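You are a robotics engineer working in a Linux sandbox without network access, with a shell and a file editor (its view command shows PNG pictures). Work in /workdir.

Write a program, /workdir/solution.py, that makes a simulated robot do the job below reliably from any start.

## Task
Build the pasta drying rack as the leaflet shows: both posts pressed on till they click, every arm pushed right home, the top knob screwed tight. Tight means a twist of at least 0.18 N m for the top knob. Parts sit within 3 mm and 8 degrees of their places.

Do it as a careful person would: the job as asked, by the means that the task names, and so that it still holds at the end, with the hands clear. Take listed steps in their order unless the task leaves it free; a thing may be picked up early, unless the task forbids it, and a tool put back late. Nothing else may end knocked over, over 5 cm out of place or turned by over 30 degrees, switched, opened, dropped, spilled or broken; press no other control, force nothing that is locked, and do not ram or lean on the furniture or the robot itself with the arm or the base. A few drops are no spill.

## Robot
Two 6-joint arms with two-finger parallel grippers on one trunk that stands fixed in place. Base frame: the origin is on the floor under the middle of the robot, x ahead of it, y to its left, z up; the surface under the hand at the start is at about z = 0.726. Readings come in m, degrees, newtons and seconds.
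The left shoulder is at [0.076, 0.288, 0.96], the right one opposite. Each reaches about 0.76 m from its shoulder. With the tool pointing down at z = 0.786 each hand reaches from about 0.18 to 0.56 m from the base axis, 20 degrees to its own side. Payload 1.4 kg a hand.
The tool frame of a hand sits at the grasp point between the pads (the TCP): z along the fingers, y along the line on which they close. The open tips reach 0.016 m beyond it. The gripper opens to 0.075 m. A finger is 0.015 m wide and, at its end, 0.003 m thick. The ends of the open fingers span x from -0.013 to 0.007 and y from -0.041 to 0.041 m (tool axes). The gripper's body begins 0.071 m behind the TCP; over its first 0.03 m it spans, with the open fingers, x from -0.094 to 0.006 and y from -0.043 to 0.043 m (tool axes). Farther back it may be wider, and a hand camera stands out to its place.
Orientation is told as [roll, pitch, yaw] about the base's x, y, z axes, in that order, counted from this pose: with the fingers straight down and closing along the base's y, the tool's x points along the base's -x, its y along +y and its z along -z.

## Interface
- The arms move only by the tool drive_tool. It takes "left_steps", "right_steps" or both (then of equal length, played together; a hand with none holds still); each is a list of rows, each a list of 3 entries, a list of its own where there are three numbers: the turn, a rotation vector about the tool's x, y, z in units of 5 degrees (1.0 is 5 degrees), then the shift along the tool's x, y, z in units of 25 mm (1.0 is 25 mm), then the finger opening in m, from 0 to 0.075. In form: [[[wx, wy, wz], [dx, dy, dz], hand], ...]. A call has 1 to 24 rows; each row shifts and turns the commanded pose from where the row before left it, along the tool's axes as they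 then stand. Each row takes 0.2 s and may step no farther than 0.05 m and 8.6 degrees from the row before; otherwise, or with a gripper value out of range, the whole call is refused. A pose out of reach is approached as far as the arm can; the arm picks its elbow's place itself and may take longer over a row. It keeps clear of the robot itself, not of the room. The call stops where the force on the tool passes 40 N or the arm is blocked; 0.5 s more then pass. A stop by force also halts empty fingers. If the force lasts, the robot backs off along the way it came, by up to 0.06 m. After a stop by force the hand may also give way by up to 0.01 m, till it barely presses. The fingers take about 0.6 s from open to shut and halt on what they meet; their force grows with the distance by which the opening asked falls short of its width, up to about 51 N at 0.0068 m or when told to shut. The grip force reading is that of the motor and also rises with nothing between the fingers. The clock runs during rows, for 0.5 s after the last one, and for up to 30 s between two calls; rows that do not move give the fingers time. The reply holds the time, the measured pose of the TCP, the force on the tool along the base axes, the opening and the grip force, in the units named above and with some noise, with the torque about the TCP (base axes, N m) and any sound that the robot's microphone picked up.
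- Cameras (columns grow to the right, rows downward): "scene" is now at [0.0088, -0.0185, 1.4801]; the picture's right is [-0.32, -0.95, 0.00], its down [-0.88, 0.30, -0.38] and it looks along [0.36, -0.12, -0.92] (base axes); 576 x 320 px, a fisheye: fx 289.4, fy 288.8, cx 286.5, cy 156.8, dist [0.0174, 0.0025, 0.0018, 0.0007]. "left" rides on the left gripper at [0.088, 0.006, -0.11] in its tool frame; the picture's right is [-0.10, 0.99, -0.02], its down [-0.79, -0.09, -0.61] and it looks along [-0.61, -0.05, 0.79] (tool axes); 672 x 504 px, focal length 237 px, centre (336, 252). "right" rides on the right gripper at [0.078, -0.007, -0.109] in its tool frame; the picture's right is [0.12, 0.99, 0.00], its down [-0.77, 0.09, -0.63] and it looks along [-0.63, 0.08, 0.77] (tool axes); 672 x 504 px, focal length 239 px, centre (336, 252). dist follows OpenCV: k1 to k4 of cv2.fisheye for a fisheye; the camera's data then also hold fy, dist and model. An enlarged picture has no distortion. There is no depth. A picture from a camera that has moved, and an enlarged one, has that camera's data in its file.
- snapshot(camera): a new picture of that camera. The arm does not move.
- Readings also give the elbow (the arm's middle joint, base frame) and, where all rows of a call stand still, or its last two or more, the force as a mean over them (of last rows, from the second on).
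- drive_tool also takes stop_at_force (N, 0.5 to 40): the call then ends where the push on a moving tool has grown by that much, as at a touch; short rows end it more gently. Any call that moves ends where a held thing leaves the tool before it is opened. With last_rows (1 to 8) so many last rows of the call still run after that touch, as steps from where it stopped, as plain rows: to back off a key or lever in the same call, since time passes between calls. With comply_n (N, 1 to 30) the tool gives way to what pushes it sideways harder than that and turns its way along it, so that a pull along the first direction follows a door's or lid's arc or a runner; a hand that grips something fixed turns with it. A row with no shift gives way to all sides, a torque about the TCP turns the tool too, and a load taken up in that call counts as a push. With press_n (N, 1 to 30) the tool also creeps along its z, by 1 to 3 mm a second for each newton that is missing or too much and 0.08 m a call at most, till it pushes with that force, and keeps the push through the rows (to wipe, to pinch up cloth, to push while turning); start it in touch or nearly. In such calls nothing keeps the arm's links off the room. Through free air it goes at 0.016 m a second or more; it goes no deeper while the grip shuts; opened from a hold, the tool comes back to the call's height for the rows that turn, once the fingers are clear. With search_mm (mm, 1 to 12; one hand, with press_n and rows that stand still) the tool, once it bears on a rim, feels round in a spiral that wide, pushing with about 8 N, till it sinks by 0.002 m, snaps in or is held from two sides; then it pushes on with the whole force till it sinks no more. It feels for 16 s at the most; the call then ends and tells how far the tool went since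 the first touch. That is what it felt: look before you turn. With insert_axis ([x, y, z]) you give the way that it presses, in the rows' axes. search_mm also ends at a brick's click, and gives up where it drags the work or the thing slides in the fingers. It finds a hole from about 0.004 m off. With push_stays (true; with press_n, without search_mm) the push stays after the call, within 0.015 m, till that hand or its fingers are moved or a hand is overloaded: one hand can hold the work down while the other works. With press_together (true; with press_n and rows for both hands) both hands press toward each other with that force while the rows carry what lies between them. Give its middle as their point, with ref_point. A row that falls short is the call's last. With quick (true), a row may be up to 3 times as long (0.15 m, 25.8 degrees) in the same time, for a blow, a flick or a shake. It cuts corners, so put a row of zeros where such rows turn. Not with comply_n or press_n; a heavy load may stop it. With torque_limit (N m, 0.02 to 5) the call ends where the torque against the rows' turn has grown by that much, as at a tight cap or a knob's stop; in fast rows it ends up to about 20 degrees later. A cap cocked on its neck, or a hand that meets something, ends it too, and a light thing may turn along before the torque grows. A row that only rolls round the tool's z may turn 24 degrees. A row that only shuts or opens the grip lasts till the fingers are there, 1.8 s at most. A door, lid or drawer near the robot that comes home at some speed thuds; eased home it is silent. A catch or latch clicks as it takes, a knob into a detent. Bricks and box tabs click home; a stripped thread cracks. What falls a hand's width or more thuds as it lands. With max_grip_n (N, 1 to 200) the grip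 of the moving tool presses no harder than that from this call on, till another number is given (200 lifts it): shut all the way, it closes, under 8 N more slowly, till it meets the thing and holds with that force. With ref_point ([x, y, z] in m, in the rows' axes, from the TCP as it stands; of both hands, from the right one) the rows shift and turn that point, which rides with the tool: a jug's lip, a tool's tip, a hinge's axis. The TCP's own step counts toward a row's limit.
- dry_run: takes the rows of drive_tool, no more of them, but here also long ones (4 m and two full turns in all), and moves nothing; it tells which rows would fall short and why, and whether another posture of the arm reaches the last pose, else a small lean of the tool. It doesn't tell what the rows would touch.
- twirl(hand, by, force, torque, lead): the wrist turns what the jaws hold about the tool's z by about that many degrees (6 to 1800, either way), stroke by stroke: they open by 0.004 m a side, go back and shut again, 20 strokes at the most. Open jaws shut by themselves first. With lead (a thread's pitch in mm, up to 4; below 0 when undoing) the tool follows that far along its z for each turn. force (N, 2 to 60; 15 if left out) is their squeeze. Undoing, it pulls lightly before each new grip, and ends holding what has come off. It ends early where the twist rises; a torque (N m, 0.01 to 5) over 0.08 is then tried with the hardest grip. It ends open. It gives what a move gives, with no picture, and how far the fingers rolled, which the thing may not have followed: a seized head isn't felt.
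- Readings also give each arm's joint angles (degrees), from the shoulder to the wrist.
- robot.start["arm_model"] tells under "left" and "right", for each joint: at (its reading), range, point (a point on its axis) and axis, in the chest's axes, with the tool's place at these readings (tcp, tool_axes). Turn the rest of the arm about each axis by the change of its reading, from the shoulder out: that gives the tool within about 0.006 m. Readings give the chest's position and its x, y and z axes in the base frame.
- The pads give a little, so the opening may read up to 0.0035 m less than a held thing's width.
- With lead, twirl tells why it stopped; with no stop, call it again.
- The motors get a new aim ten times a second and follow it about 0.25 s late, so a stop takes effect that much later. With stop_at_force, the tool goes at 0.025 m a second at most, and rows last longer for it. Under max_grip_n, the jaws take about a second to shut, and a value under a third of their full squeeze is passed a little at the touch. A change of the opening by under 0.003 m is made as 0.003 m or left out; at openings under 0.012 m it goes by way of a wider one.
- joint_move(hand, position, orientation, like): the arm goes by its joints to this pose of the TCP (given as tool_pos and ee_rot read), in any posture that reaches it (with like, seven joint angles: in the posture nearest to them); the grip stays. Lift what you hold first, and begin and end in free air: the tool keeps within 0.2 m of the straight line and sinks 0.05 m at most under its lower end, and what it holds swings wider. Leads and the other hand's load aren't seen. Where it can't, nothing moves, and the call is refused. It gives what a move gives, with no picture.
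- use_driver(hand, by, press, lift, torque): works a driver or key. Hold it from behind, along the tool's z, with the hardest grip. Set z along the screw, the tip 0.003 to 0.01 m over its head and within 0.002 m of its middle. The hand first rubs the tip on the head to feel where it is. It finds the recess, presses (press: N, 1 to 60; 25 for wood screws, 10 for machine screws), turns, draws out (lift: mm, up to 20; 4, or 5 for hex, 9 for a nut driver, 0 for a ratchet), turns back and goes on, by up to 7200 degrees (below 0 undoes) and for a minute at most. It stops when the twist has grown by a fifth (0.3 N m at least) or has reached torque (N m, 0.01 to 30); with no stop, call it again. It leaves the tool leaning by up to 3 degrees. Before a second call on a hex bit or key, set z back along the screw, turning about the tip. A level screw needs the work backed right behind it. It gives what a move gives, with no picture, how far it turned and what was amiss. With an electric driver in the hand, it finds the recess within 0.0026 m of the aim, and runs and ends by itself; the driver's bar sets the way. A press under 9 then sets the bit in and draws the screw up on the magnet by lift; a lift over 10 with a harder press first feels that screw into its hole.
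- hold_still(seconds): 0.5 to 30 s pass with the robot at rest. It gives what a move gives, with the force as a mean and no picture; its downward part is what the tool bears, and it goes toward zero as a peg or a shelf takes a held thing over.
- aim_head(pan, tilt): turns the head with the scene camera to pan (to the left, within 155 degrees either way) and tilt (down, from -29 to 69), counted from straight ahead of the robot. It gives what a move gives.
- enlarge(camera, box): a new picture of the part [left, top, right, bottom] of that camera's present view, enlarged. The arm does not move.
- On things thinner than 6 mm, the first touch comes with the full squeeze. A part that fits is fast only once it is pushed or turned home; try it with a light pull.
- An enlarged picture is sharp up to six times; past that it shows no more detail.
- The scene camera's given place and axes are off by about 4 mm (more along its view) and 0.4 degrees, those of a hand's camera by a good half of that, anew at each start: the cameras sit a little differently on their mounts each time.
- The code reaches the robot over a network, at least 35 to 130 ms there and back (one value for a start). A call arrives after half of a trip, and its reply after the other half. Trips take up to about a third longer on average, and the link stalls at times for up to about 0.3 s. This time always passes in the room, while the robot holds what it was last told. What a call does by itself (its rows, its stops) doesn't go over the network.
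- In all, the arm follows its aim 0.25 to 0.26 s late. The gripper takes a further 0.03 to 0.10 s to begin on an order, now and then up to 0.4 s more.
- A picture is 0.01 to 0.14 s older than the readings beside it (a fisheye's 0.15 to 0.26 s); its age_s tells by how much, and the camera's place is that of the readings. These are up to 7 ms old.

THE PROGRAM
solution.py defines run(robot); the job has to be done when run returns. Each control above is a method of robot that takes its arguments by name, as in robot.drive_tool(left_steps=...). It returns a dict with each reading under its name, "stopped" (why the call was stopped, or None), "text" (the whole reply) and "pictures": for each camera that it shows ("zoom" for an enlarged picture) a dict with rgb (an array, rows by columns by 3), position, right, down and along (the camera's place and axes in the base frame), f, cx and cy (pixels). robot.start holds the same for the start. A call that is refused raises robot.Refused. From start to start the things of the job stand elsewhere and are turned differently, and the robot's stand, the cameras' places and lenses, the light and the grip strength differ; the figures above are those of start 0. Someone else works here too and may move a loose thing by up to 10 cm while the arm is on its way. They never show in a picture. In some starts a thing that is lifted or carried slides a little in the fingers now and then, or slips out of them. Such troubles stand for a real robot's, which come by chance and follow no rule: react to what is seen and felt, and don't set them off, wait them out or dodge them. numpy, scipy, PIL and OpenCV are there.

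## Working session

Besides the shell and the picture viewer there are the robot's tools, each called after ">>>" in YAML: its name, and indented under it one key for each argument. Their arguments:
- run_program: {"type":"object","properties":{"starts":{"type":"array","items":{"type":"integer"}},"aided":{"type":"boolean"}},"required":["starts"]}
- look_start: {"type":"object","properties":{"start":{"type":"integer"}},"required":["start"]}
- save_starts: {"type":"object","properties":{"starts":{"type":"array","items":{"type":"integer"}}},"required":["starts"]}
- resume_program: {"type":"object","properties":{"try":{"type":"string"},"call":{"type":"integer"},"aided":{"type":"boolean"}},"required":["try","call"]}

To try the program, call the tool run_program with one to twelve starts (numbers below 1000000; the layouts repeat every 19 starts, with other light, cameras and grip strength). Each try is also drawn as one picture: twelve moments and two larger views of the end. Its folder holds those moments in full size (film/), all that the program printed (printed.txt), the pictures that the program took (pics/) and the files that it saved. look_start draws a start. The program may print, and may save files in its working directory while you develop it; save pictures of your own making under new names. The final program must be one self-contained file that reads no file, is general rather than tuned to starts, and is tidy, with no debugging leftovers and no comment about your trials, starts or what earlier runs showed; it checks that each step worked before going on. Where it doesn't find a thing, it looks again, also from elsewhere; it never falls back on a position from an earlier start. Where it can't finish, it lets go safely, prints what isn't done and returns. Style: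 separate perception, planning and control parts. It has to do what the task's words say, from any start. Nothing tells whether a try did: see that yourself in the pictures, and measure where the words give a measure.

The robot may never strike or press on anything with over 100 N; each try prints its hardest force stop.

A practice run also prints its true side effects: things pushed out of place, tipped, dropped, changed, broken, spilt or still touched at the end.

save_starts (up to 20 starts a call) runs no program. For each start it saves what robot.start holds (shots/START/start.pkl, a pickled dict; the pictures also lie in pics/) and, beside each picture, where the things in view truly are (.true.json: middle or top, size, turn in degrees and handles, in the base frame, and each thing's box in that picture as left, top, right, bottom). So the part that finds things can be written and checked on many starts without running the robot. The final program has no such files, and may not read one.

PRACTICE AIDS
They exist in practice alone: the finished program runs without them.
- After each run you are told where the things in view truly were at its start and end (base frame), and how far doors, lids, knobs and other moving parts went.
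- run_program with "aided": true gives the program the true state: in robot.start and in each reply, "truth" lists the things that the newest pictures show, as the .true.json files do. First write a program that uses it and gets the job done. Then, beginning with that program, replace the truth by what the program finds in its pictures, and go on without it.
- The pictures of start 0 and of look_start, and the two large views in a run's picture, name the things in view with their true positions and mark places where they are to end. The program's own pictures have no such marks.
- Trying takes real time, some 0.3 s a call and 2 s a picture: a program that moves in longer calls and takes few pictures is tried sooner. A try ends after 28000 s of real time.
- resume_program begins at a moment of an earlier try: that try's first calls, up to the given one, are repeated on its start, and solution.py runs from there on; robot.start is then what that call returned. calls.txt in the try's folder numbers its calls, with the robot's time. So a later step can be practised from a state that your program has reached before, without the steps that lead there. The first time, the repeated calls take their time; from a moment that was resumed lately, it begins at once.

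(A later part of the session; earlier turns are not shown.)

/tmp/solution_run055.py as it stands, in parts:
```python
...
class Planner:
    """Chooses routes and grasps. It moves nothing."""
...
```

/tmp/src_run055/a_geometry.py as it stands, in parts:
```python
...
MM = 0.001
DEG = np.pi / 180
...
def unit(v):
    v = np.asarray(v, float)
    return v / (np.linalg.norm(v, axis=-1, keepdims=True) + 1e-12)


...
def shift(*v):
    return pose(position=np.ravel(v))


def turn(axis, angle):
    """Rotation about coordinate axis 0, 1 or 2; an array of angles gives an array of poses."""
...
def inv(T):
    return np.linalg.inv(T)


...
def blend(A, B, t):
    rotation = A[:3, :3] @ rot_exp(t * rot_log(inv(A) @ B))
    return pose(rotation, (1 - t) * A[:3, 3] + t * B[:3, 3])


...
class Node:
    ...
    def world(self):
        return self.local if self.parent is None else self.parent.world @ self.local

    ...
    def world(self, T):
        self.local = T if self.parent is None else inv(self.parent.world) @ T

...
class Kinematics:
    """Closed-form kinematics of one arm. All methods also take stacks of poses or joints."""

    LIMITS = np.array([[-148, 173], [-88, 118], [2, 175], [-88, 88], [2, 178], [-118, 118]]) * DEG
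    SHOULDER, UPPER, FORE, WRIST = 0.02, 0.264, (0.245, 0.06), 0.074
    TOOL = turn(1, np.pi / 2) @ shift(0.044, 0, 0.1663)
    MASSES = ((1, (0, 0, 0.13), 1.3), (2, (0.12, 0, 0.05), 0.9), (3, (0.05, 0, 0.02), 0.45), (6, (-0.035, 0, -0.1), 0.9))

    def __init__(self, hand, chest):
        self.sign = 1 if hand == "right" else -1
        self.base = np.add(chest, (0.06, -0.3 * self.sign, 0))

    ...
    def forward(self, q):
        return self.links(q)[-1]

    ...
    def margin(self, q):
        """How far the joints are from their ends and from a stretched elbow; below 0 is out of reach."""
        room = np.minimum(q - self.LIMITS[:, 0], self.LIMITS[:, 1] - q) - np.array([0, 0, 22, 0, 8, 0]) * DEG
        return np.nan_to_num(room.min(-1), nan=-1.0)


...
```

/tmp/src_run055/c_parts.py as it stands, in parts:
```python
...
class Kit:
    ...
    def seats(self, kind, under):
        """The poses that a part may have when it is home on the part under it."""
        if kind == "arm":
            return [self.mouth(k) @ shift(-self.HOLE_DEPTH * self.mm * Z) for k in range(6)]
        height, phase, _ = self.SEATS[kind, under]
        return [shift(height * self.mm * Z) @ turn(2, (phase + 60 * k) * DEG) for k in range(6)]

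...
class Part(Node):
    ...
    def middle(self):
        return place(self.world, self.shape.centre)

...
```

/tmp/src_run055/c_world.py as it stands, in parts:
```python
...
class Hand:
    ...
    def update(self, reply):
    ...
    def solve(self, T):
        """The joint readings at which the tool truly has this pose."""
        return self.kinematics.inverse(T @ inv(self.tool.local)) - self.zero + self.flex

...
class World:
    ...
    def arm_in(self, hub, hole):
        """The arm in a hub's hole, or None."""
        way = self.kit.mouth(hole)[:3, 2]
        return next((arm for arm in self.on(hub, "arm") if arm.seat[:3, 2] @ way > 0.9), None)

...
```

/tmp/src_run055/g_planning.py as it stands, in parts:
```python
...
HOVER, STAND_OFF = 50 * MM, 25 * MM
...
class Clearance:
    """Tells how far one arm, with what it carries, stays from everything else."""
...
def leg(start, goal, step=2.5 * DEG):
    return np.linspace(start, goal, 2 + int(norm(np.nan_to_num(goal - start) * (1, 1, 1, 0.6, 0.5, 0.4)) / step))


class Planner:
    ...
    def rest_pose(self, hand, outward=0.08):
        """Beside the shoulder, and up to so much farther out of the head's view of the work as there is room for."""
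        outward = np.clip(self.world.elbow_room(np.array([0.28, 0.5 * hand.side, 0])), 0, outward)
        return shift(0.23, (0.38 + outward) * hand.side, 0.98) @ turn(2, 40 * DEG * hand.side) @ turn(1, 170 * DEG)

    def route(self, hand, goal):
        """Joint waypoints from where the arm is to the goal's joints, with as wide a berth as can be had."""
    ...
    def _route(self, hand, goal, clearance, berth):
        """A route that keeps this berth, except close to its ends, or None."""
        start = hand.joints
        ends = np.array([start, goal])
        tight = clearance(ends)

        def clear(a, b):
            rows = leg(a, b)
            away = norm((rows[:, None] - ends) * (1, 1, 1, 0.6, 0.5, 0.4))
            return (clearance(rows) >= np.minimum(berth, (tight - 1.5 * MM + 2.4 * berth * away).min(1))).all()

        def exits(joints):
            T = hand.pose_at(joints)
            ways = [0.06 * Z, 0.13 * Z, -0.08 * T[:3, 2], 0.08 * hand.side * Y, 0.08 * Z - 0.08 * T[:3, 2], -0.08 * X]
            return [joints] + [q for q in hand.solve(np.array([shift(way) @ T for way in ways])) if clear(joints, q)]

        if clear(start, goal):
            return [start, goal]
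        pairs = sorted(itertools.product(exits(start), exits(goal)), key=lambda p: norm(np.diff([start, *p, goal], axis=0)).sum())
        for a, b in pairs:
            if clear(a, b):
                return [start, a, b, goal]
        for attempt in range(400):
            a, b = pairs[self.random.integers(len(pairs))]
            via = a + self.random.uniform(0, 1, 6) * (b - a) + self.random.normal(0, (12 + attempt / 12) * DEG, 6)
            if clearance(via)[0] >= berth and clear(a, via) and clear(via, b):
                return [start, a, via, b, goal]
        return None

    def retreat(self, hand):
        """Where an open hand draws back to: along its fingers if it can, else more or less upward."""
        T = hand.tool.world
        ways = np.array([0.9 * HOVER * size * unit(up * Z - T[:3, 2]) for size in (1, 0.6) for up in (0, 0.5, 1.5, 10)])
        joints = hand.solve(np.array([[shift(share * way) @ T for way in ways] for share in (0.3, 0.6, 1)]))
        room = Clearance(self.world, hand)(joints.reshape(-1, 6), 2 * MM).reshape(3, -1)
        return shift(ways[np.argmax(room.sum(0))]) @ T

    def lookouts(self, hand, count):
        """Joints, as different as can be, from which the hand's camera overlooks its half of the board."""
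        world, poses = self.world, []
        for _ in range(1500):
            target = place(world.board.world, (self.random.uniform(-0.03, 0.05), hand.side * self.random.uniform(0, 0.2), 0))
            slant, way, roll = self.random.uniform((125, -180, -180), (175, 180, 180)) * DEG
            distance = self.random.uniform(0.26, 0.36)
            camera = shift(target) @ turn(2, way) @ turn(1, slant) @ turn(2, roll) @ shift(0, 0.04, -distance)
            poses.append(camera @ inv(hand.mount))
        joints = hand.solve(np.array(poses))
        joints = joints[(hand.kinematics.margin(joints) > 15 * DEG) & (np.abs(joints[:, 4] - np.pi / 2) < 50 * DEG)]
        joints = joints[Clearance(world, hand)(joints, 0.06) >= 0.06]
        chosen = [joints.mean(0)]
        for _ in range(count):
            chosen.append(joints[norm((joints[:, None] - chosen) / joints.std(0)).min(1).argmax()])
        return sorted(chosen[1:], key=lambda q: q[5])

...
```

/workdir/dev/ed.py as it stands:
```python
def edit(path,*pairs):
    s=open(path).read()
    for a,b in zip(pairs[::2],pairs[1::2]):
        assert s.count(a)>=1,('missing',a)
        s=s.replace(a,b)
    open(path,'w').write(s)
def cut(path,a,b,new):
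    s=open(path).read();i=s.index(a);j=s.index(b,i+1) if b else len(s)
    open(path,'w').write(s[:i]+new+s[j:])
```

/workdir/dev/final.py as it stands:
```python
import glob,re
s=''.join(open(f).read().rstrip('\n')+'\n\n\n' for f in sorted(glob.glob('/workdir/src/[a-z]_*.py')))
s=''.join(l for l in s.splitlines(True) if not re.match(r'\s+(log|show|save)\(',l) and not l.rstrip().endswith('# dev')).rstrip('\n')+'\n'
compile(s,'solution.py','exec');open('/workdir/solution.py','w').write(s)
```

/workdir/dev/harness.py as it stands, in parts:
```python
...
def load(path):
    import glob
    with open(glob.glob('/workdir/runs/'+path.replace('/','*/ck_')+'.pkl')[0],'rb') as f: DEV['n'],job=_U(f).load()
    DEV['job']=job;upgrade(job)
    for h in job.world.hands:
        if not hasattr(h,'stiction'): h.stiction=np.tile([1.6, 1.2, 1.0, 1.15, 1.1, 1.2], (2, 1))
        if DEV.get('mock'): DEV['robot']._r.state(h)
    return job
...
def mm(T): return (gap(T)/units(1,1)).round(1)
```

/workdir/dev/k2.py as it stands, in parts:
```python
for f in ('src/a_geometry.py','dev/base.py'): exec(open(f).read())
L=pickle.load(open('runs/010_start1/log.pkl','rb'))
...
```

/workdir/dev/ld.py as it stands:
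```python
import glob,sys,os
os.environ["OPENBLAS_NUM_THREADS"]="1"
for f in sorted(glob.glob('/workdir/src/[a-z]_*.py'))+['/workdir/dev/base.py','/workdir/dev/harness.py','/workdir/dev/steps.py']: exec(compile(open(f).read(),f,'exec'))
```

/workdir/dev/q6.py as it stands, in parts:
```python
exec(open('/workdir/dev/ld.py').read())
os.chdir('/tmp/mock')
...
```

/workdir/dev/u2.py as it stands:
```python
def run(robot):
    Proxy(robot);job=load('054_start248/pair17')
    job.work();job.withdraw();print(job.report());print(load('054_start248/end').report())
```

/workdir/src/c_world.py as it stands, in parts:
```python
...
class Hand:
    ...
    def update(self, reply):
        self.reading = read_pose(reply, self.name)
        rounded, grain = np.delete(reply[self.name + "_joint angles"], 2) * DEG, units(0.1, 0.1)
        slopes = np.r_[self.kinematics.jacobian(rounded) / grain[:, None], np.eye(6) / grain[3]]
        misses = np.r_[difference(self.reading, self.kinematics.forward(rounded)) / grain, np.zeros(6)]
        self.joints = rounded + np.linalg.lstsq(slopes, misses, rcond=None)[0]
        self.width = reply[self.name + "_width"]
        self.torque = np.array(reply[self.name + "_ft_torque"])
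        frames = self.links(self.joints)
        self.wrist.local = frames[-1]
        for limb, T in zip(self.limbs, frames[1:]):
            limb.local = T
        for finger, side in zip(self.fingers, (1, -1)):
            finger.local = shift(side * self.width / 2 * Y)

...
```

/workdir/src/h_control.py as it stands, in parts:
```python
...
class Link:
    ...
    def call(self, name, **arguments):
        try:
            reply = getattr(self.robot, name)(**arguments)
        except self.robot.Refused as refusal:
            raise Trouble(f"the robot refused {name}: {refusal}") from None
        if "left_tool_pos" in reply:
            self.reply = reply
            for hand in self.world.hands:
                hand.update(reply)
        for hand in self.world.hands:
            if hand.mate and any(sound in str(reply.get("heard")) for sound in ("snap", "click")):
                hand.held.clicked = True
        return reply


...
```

```bash
cd /workdir && cat > /tmp/b.py <<'E'
exec(open('/workdir/dev/ld.py').read())
import time
def setq(h,q,width):
    T=h.kinematics.forward(q)
    ang=Rotation.from_matrix(T[:3,:3]@np.diag([-1.,1,-1])).as_euler('xyz',degrees=True)
    h.update({h.name+'_tool_pos':T[:3,3],h.name+'_ee_rot':ang,h.name+'_joint angles':np.insert(q/DEG,2,0),h.name+'_width':width,h.name+'_ft_torque':[0,0,0]})
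    h.aim=T
for run in ('054_start248','054_start253','054_start259'):
  job=load(run+'/pair15'); w=job.world
  for h in w.hands:
    h.tool.local=np.eye(4)
    arms=[p for p in w.rack if p.kind=='arm' and p.middle[2]>0.97]
    arm=max(arms,key=lambda a:h.side*a.middle[1])
    G=turn(1,113*DEG); G[:3,3]=92*MM*Z-G[:3,2]*8*MM
    for spin in range(-30,31,3):
        T=arm.parent.world@w.kit.seats('arm','hub')[[w.arm_in(arm.parent,k) for k in range(6)].index(arm)]@turn(2,spin*DEG)@G
        q=h.solve(T)
        if 76*DEG<q[3]<90*DEG:
            setq(h,q,0.026)
            t=time.time(); R=job.planner.retreat(h); t=time.time()-t
            line=job.control.line(h,R,16); m=h.kinematics.margin(line)
            ok=not m.min() < min(m[0], 0) - 1.5 * DEG
            try: r=job.planner.route(h,h.solve(job.planner.rest_pose(h))); c=Clearance(w,h)(np.vstack([leg(a,b) for a,b in zip(r,r[1:])])); r=(len(r),round(c[c>-1].min()/MM,1))
            except Trouble as e: r=str(e)
            print(run,h.name,spin,(q/DEG).round(),'ok' if ok else 'REFUSED',mm(inv(T)@R),'room',(Clearance(w,h)(line[2:]).min()/MM).round(1),'%.3f s'%t,r)
E
python /tmp/b.py
```

```text
054_start248 left 3 [ 37.  32.  66.  78.  72. 114.] ok [  0.   0. -27.  -0.  -0.  -0.] room 7.6 0.006 s (2, np.float64(6.4))
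054_start248 left 6 [ 36.  35.  61.  83.  71. 114.] REFUSED [  0.   0. -27.  -0.  -0.  -0.] room -1000.0 0.004 s (5, np.float64(7.5))
054_start248 left 9 [ 36.  38.  57.  87.  70. 114.] REFUSED [  0.   0. -45.  -0.  -0.  -0.] room -1000.0 0.005 s (5, np.float64(7.8))
054_start248 right -24 [-10.   5. 106.  89.  67.  97.] REFUSED [ -0.  -0. -45.   0.  -0.  -0.] room -1000.0 0.005 s (5, np.float64(-3.8))
054_start248 right -21 [-10.   3. 108.  87.  67.  98.] REFUSED [  0.  -0. -45.  -0.  -0.  -0.] room -1000.0 0.005 s (5, np.float64(5.4))
054_start248 right -18 [ -9.   0. 109.  84.  67.  98.] REFUSED [ -0.   0. -45.   0.  -0.   0.] room -1000.0 0.005 s (5, np.float64(5.5))
054_start248 right -15 [ -9.  -2. 111.  82.  68.  98.] ok [ -0.  -0. -27.  -0.  -0.  -0.] room -1000.0 0.005 s (5, np.float64(3.2))
054_start248 right -12 [ -9.  -4. 113.  80.  68.  98.] ok [ -0.  -0. -27.   0.  -0.  -0.] room 5.3 0.005 s (5, np.float64(5.1))
054_start248 right -9 [ -9.  -7. 115.  77.  69.  98.] ok [ 13.4  -6.2 -42.5  -0.   -0.   -0. ] room 6.2 0.005 s (5, np.float64(5.6))
054_start253 left 9 [ 31.  16.  88.  77.  70. 109.] ok [ -0.   0. -27.   0.  -0.  -0.] room 5.5 0.005 s (5, np.float64(5.8))
054_start253 left 12 [ 30.  19.  85.  81.  70. 109.] ok [ -0.  -0. -27.   0.  -0.   0.] room 5.6 0.005 s (5, np.float64(5.8))
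054_start253 left 15 [ 30.  21.  82.  84.  69. 108.] REFUSED [ -0.  -0. -45.  -0.  -0.  -0.] room -1000.0 0.005 s (5, np.float64(5.8))
054_start253 left 18 [ 30.  24.  79.  88.  68. 108.] REFUSED [ -0.  -0. -45.  -0.  -0.  -0.] room -1000.0 0.005 s (5, np.float64(5.9))
054_start253 right -30 [  4.   4. 109.  88.  61. 109.] REFUSED [ -0.   0. -45.  -0.  -0.  -0.] room -1000.0 0.004 s (5, np.float64(3.3))
054_start253 right -27 [  5.   1. 110.  86.  62. 110.] REFUSED [ -0.   0. -27.  -0.  -0.  -0.] room -1000.0 0.005 s (5, np.float64(6.3))
054_start253 right -24 [  5.  -1. 112.  84.  62. 111.] REFUSED [ -0.   0. -27.  -0.  -0.  -0.] room -1000.0 0.005 s (5, np.float64(6.7))
054_start253 right -21 [  6.  -3. 113.  82.  63. 111.] ok [ -0.   0. -27.  -0.  -0.  -0.] room 6.6 0.005 s (5, np.float64(6.7))
054_start253 right -18 [  6.  -6. 114.  79.  64. 112.] ok [ -0.  -0. -27.  -0.  -0.  -0.] room 6.5 0.005 s (5, np.float64(4.3))
054_start253 right -15 [  7.  -8. 116.  77.  65. 113.] ok [  8.7  -7.  -43.6   0.   -0.   -0. ] room 5.8 0.005 s (5, np.float64(3.2))
054_start259 left 9 [ -0.  -8. 113.  77.  72. 109.] ok [ 13.5   6.5 -42.5   0.   -0.   -0. ] room 4.3 0.005 s (5, np.float64(6.8))
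054_start259 left 12 [ -1.  -5. 111.  80.  71. 108.] ok [ -0.  -0. -27.   0.  -0.  -0.] room 6.6 0.005 s (5, np.float64(6.8))
054_start259 left 15 [ -2.  -3. 109.  82.  70. 108.] ok [  0.  -0. -27.  -0.  -0.  -0.] room -1000.0 0.004 s (5, np.float64(6.9))
054_start259 left 18 [ -2.  -1. 107.  85.  69. 107.] REFUSED [ -0.  -0. -45.  -0.  -0.  -0.] room -1000.0 0.005 s (5, np.float64(3.0))
054_start259 left 21 [ -3.   2. 106.  87.  68. 107.] REFUSED [ -0.  -0. -45.  -0.  -0.  -0.] room -1000.0 0.004 s (5, np.float64(6.9))
054_start259 left 24 [ -3.   4. 104.  89.  67. 106.] REFUSED [  0.   0. -45.  -0.  -0.  -0.] room -1000.0 0.005 s (5, np.float64(5.4))
054_start259 right -6 [ 32.  38.  53.  89.  69. 103.] REFUSED [ -0.   0. -45.   0.  -0.   0.] room -1000.0 0.005 s (5, np.float64(6.5))
054_start259 right -3 [ 32.  35.  58.  84.  69. 103.] REFUSED [  0.   0. -45.  -0.  -0.   0.] room -1000.0 0.005 s (5, np.float64(5.2))
054_start259 right 0 [ 32.  32.  63.  79.  70. 103.] ok [  0.   0. -27.  -0.  -0.   0.] room 4.9 0.004 s (5, np.float64(5.2))
```

```bash
cd /workdir && python - <<'E'
exec(open('dev/ed.py').read())
cut('src/g_planning.py','    def retreat(self, hand):','    def lookouts(','''    def retreat(self, hand):
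        """Where an open hand draws back to: along its fingers if it can, else more or less upward.

        It leans only where a joint is near its end, and stays where no such way is within reach.
        """
        T = hand.tool.world
        ways = [0.9 * HOVER * size * unit(up * Z - T[:3, 2]) for size in (1, 0.6) for up in (0, 0.5, 1.5, 10)]
        leans = [(0, 0), *itertools.product(range(3), (8, -8, 16, -16))]
        goals = [shift(way) @ T @ turn(axis, angle * DEG) for axis, angle in leans for way in ways]
        joints = hand.solve(np.array([blend(T, goal, share) for share in (0.3, 0.6, 1) for goal in goals]))
        room = Clearance(self.world, hand)(joints, 2 * MM).reshape(3, -1)
        merit = np.where(room[-1] > -1, room.sum(0) - np.repeat([abs(angle) * MM for _, angle in leans], len(ways)), -np.inf)
        return goals[merit.argmax()] if merit.max() > -np.inf else T

''')
edit('src/g_planning.py','        start = hand.joints\n        ends','        start = hand.kinematics.within_reach(hand.joints)\n        ends')
edit('src/a_geometry.py','''        room = np.minimum(q - self.LIMITS[:, 0], self.LIMITS[:, 1] - q) - np.array([0, 0, 22, 0, 8, 0]) * DEG
        return np.nan_to_num(room.min(-1), nan=-1.0)
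''','''        return np.nan_to_num(np.minimum(q - self.LIMITS[:, 0], self.LIMITS[:, 1] - q).min(-1), nan=-1.0)

    def within_reach(self, q):
        return np.clip(q, self.LIMITS[:, 0] + 0.1 * DEG, self.LIMITS[:, 1] - 0.1 * DEG)
''','[[-148, 173], [-88, 118], [2, 175], [-88, 88], [2, 178], [-118, 118]]','[[-148, 173], [-88, 118], [24, 153], [-88, 88], [10, 170], [-118, 118]]')
E
grep -n LIMITS src/*; python /tmp/b.py | cut -c1-150
```

```text
src/a_geometry.py:157:    LIMITS = np.array([[-148, 173], [-88, 118], [24, 153], [-88, 88], [10, 170], [-118, 118]]) * DEG
src/a_geometry.py:213:        return np.nan_to_num(np.minimum(q - self.LIMITS[:, 0], self.LIMITS[:, 1] - q).min(-1), nan=-1.0)
src/a_geometry.py:216:        return np.clip(q, self.LIMITS[:, 0] + 0.1 * DEG, self.LIMITS[:, 1] - 0.1 * DEG)
054_start248 left 3 [ 37.  32.  66.  78.  72. 114.] ok [  0.   0. -27.  -0.  -0.  -0.] room 7.6 0.076 s (2, np.float64(6.4))
054_start248 left 6 [ 36.  35.  61.  83.  71. 114.] ok [  0.   0. -45.   8.  -0.  -0.] room 6.7 0.071 s (5, np.float64(7.5))
054_start248 left 9 [ 36.  38.  57.  87.  70. 114.] ok [  0.   0. -45.   8.  -0.  -0.] room 6.7 0.074 s (5, np.float64(7.8))
054_start248 right -24 [-10.   5. 106.  89.  67.  97.] ok [ -0.  -0. -27. -16.  -0.  -0.] room -1000.0 0.071 s (5, np.float64(1.2))
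054_start248 right -21 [-10.   3. 108.  87.  67.  98.] ok [  0.  -0. -27.  -8.  -0.  -0.] room 3.3 0.073 s (5, np.float64(5.4))
054_start248 right -18 [ -9.   0. 109.  84.  67.  98.] ok [ -0.   0. -27.  -8.  -0.   0.] room 3.3 0.069 s (5, np.float64(5.5))
054_start248 right -15 [ -9.  -2. 111.  82.  68.  98.] ok [  0.  -0. -45.  -8.  -0.  -0.] room 4.6 0.073 s (5, np.float64(3.2))
054_start248 right -12 [ -9.  -4. 113.  80.  68.  98.] ok [ -0.  -0. -27.   0.  -0.  -0.] room 5.3 0.072 s (5, np.float64(5.1))
054_start248 right -9 [ -9.  -7. 115.  77.  69.  98.] ok [ 13.4  -6.2 -42.5  -0.   -0.   -0. ] room 6.2 0.071 s (5, np.float64(5.6))
054_start253 left 9 [ 31.  16.  88.  77.  70. 109.] ok [ -0.   0. -27.   0.  -0.  -0.] room 5.5 0.075 s (5, np.float64(5.8))
054_start253 left 12 [ 30.  19.  85.  81.  70. 109.] ok [ -0.  -0. -27.   0.  -0.   0.] room 5.6 0.072 s (5, np.float64(5.8))
054_start253 left 15 [ 30.  21.  82.  84.  69. 108.] ok [ -0.  -0. -45.   8.  -0.  -0.] room 5.5 0.071 s (5, np.float64(5.8))
054_start253 left 18 [ 30.  24.  79.  88.  68. 108.] ok [ -0.  -0. -27.   8.  -0.   0.] room 5.5 0.073 s (5, np.float64(5.9))
054_start253 right -30 [  4.   4. 109.  88.  61. 109.] ok [ -0.   0. -45. -16.  -0.  -0.] room 4.0 0.074 s (5, np.float64(3.3))
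054_start253 right -27 [  5.   1. 110.  86.  62. 110.] ok [ -0.   0. -27.  -8.  -0.  -0.] room 4.3 0.070 s (5, np.float64(6.3))
054_start253 right -24 [  5.  -1. 112.  84.  62. 111.] ok [ -0.   0. -45.  -8.  -0.  -0.] room 5.5 0.076 s (5, np.float64(6.7))
054_start253 right -21 [  6.  -3. 113.  82.  63. 111.] ok [ -0.   0. -27.  -0.  -0.  -0.] room 6.6 0.070 s (5, np.float64(6.7))
054_start253 right -18 [  6.  -6. 114.  79.  64. 112.] ok [ -0.  -0. -27.  -0.  -0.  -0.] room 6.5 0.071 s (5, np.float64(4.3))
054_start253 right -15 [  7.  -8. 116.  77.  65. 113.] ok [  8.7  -7.  -43.6   0.   -0.   -0. ] room 5.8 0.073 s (5, np.float64(3.2))
054_start259 left 9 [ -0.  -8. 113.  77.  72. 109.] ok [ 13.5   6.5 -42.5   0.   -0.   -0. ] room 4.3 0.073 s (5, np.float64(6.8))
054_start259 left 12 [ -1.  -5. 111.  80.  71. 108.] ok [ -0.  -0. -27.   0.  -0.  -0.] room 6.6 0.073 s (5, np.float64(6.8))
054_start259 left 15 [ -2.  -3. 109.  82.  70. 108.] ok [  0.  -0. -45.   8.  -0.  -0.] room 6.6 0.075 s (5, np.float64(6.9))
054_start259 left 18 [ -2.  -1. 107.  85.  69. 107.] ok [ -0.  -0. -27.   8.  -0.  -0.] room 5.4 0.074 s (5, np.float64(3.0))
054_start259 left 21 [ -3.   2. 106.  87.  68. 107.] ok [ -0.  -0. -27.   8.  -0.  -0.] room 5.4 0.076 s (5, np.float64(6.9))
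054_start259 left 24 [ -3.   4. 104.  89.  67. 106.] ok [  0.   0. -27.  16.  -0.  -0.] room -1000.0 0.076 s (5, np.float64(4.2))
054_start259 right -6 [ 32.  38.  53.  89.  69. 103.] ok [ -0.   0. -27.  -8.  -0.   0.] room 3.4 0.079 s (5, np.float64(1.9))
054_start259 right -3 [ 32.  35.  58.  84.  69. 103.] ok [  0.   0. -45.  -8.  -0.   0.] room 4.2 0.080 s (5, np.float64(5.2))
054_start259 right 0 [ 32.  32.  63.  79.  70. 103.] ok [  0.   0. -27.  -0.  -0.   0.] room 4.9 0.080 s (5, np.float64(5.2))
```

```bash
cd /workdir && sed -n 150,160p src/a_geometry.py && sed -n 208,218p src/a_geometry.py && (time python dev/mock.py dev/u.py) 2>&1 | tail -8 && python dev/final.py && diff solution.py /tmp/solution_run055.py; awk 'length>130' solution.py | wc -l; head -40 solution.py
```

```text
    def chain(self):
        return [self] + (self.parent.chain() if self.parent else [])


class Kinematics:
    """Closed-form kinematics of one arm. All methods also take stacks of poses or joints."""

    LIMITS = np.array([[-148, 173], [-88, 118], [24, 153], [-88, 88], [10, 170], [-118, 118]]) * DEG
    SHOULDER, UPPER, FORE, WRIST = 0.02, 0.264, (0.245, 0.06), 0.074
    TOOL = turn(1, np.pi / 2) @ shift(0.044, 0, 0.1663)
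    MASSES = ((1, (0, 0, 0.13), 1.3), (2, (0.12, 0, 0.05), 0.9), (3, (0.05, 0, 0.02), 0.45), (6, (-0.035, 0, -0.1), 0.9))
        return sum(-9.81 * mass * self.jacobian(q, place(frames[link], at))[2] * (np.arange(6) <= link)
                   for link, at, mass in self.MASSES)

    def margin(self, q):
        """How far the joints are from their ends and from a stretched elbow; below 0 is out of reach."""
        return np.nan_to_num(np.minimum(q - self.LIMITS[:, 0], self.LIMITS[:, 1] - q).min(-1), nan=-1.0)

    def within_reach(self, q):
        return np.clip(q, self.LIMITS[:, 0] + 0.1 * DEG, self.LIMITS[:, 1] - 0.1 * DEG)


#478 undone: 1 x hub, 6 x arm, 1 x short post, 1 x knob

real	0m8.070s
user	0m7.689s
sys	0m0.329s
157c157
<     LIMITS = np.array([[-148, 173], [-88, 118], [24, 153], [-88, 88], [10, 170], [-118, 118]]) * DEG
---
>     LIMITS = np.array([[-148, 173], [-88, 118], [2, 175], [-88, 88], [2, 178], [-118, 118]]) * DEG
213,216c213,214
<         return np.nan_to_num(np.minimum(q - self.LIMITS[:, 0], self.LIMITS[:, 1] - q).min(-1), nan=-1.0)
< 
<     def within_reach(self, q):
<         return np.clip(q, self.LIMITS[:, 0] + 0.1 * DEG, self.LIMITS[:, 1] - 0.1 * DEG)
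---
>         room = np.minimum(q - self.LIMITS[:, 0], self.LIMITS[:, 1] - q) - np.array([0, 0, 22, 0, 8, 0]) * DEG
>         return np.nan_to_num(room.min(-1), nan=-1.0)
1563c1561
<         start = hand.kinematics.within_reach(hand.joints)
---
>         start = hand.joints
1591,1594c1589
<         """Where an open hand draws back to: along its fingers if it can, else more or less upward.
< 
<         It leans only where a joint is near its end, and stays where no such way is within reach.
<         """
---
>         """Where an open hand draws back to: along its fingers if it can, else more or less upward."""
1596,1602c1591,1594
<         ways = [0.9 * HOVER * size * unit(up * Z - T[:3, 2]) for size in (1, 0.6) for up in (0, 0.5, 1.5, 10)]
<         leans = [(0, 0), *itertools.product(range(3), (8, -8, 16, -16))]
<         goals = [shift(way) @ T @ turn(axis, angle * DEG) for axis, angle in leans for way in ways]
<         joints = hand.solve(np.array([blend(T, goal, share) for share in (0.3, 0.6, 1) for goal in goals]))
<         room = Clearance(self.world, hand)(joints, 2 * MM).reshape(3, -1)
<         merit = np.where(room[-1] > -1, room.sum(0) - np.repeat([abs(angle) * MM for _, angle in leans], len(ways)), -np.inf)
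<         return goals[merit.argmax()] if merit.max() > -np.inf else T
---
>         ways = np.array([0.9 * HOVER * size * unit(up * Z - T[:3, 2]) for size in (1, 0.6) for up in (0, 0.5, 1.5, 10)])
>         joints = hand.solve(np.array([[shift(share * way) @ T for way in ways] for share in (0.3, 0.6, 1)]))
>         room = Clearance(self.world, hand)(joints.reshape(-1, 6), 2 * MM).reshape(3, -1)
>         return shift(ways[np.argmax(room.sum(0))]) @ T
0
"""Builds the pasta drying rack: foot, long post, hub, six arms, short post, hub, six arms, knob.

Perception finds each part by fitting the edges of its model to the pictures of the head and the hands.
Planning chooses grasps and routes in the world that perception keeps.
Control drives the soft arms there, and pushes and twists by winding up their joints.
The job takes the leaflet's steps in order, checks each, and takes stock anew after any trouble.
"""

import contextlib
import itertools
import re

import cv2
import numpy as np
from scipy.linalg import block_diag
from scipy.optimize import least_squares
from scipy.spatial import ConvexHull
from scipy.spatial.transform import Rotation

# ======================================================================================
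# Geometry: poses are 4 x 4 matrices, lengths are metres, angles are radians
# ======================================================================================

MM = 0.001
DEG = np.pi / 180
X, Y, Z = np.eye(3)
HANDS = ("left", "right")


def unit(v):
    v = np.asarray(v, float)
    return v / (np.linalg.norm(v, axis=-1, keepdims=True) + 1e-12)


def norm(v):
    return np.linalg.norm(v, axis=-1)


def wrap(angle, period=2 * np.pi):
    return (angle + period / 2) % period - period / 2
```

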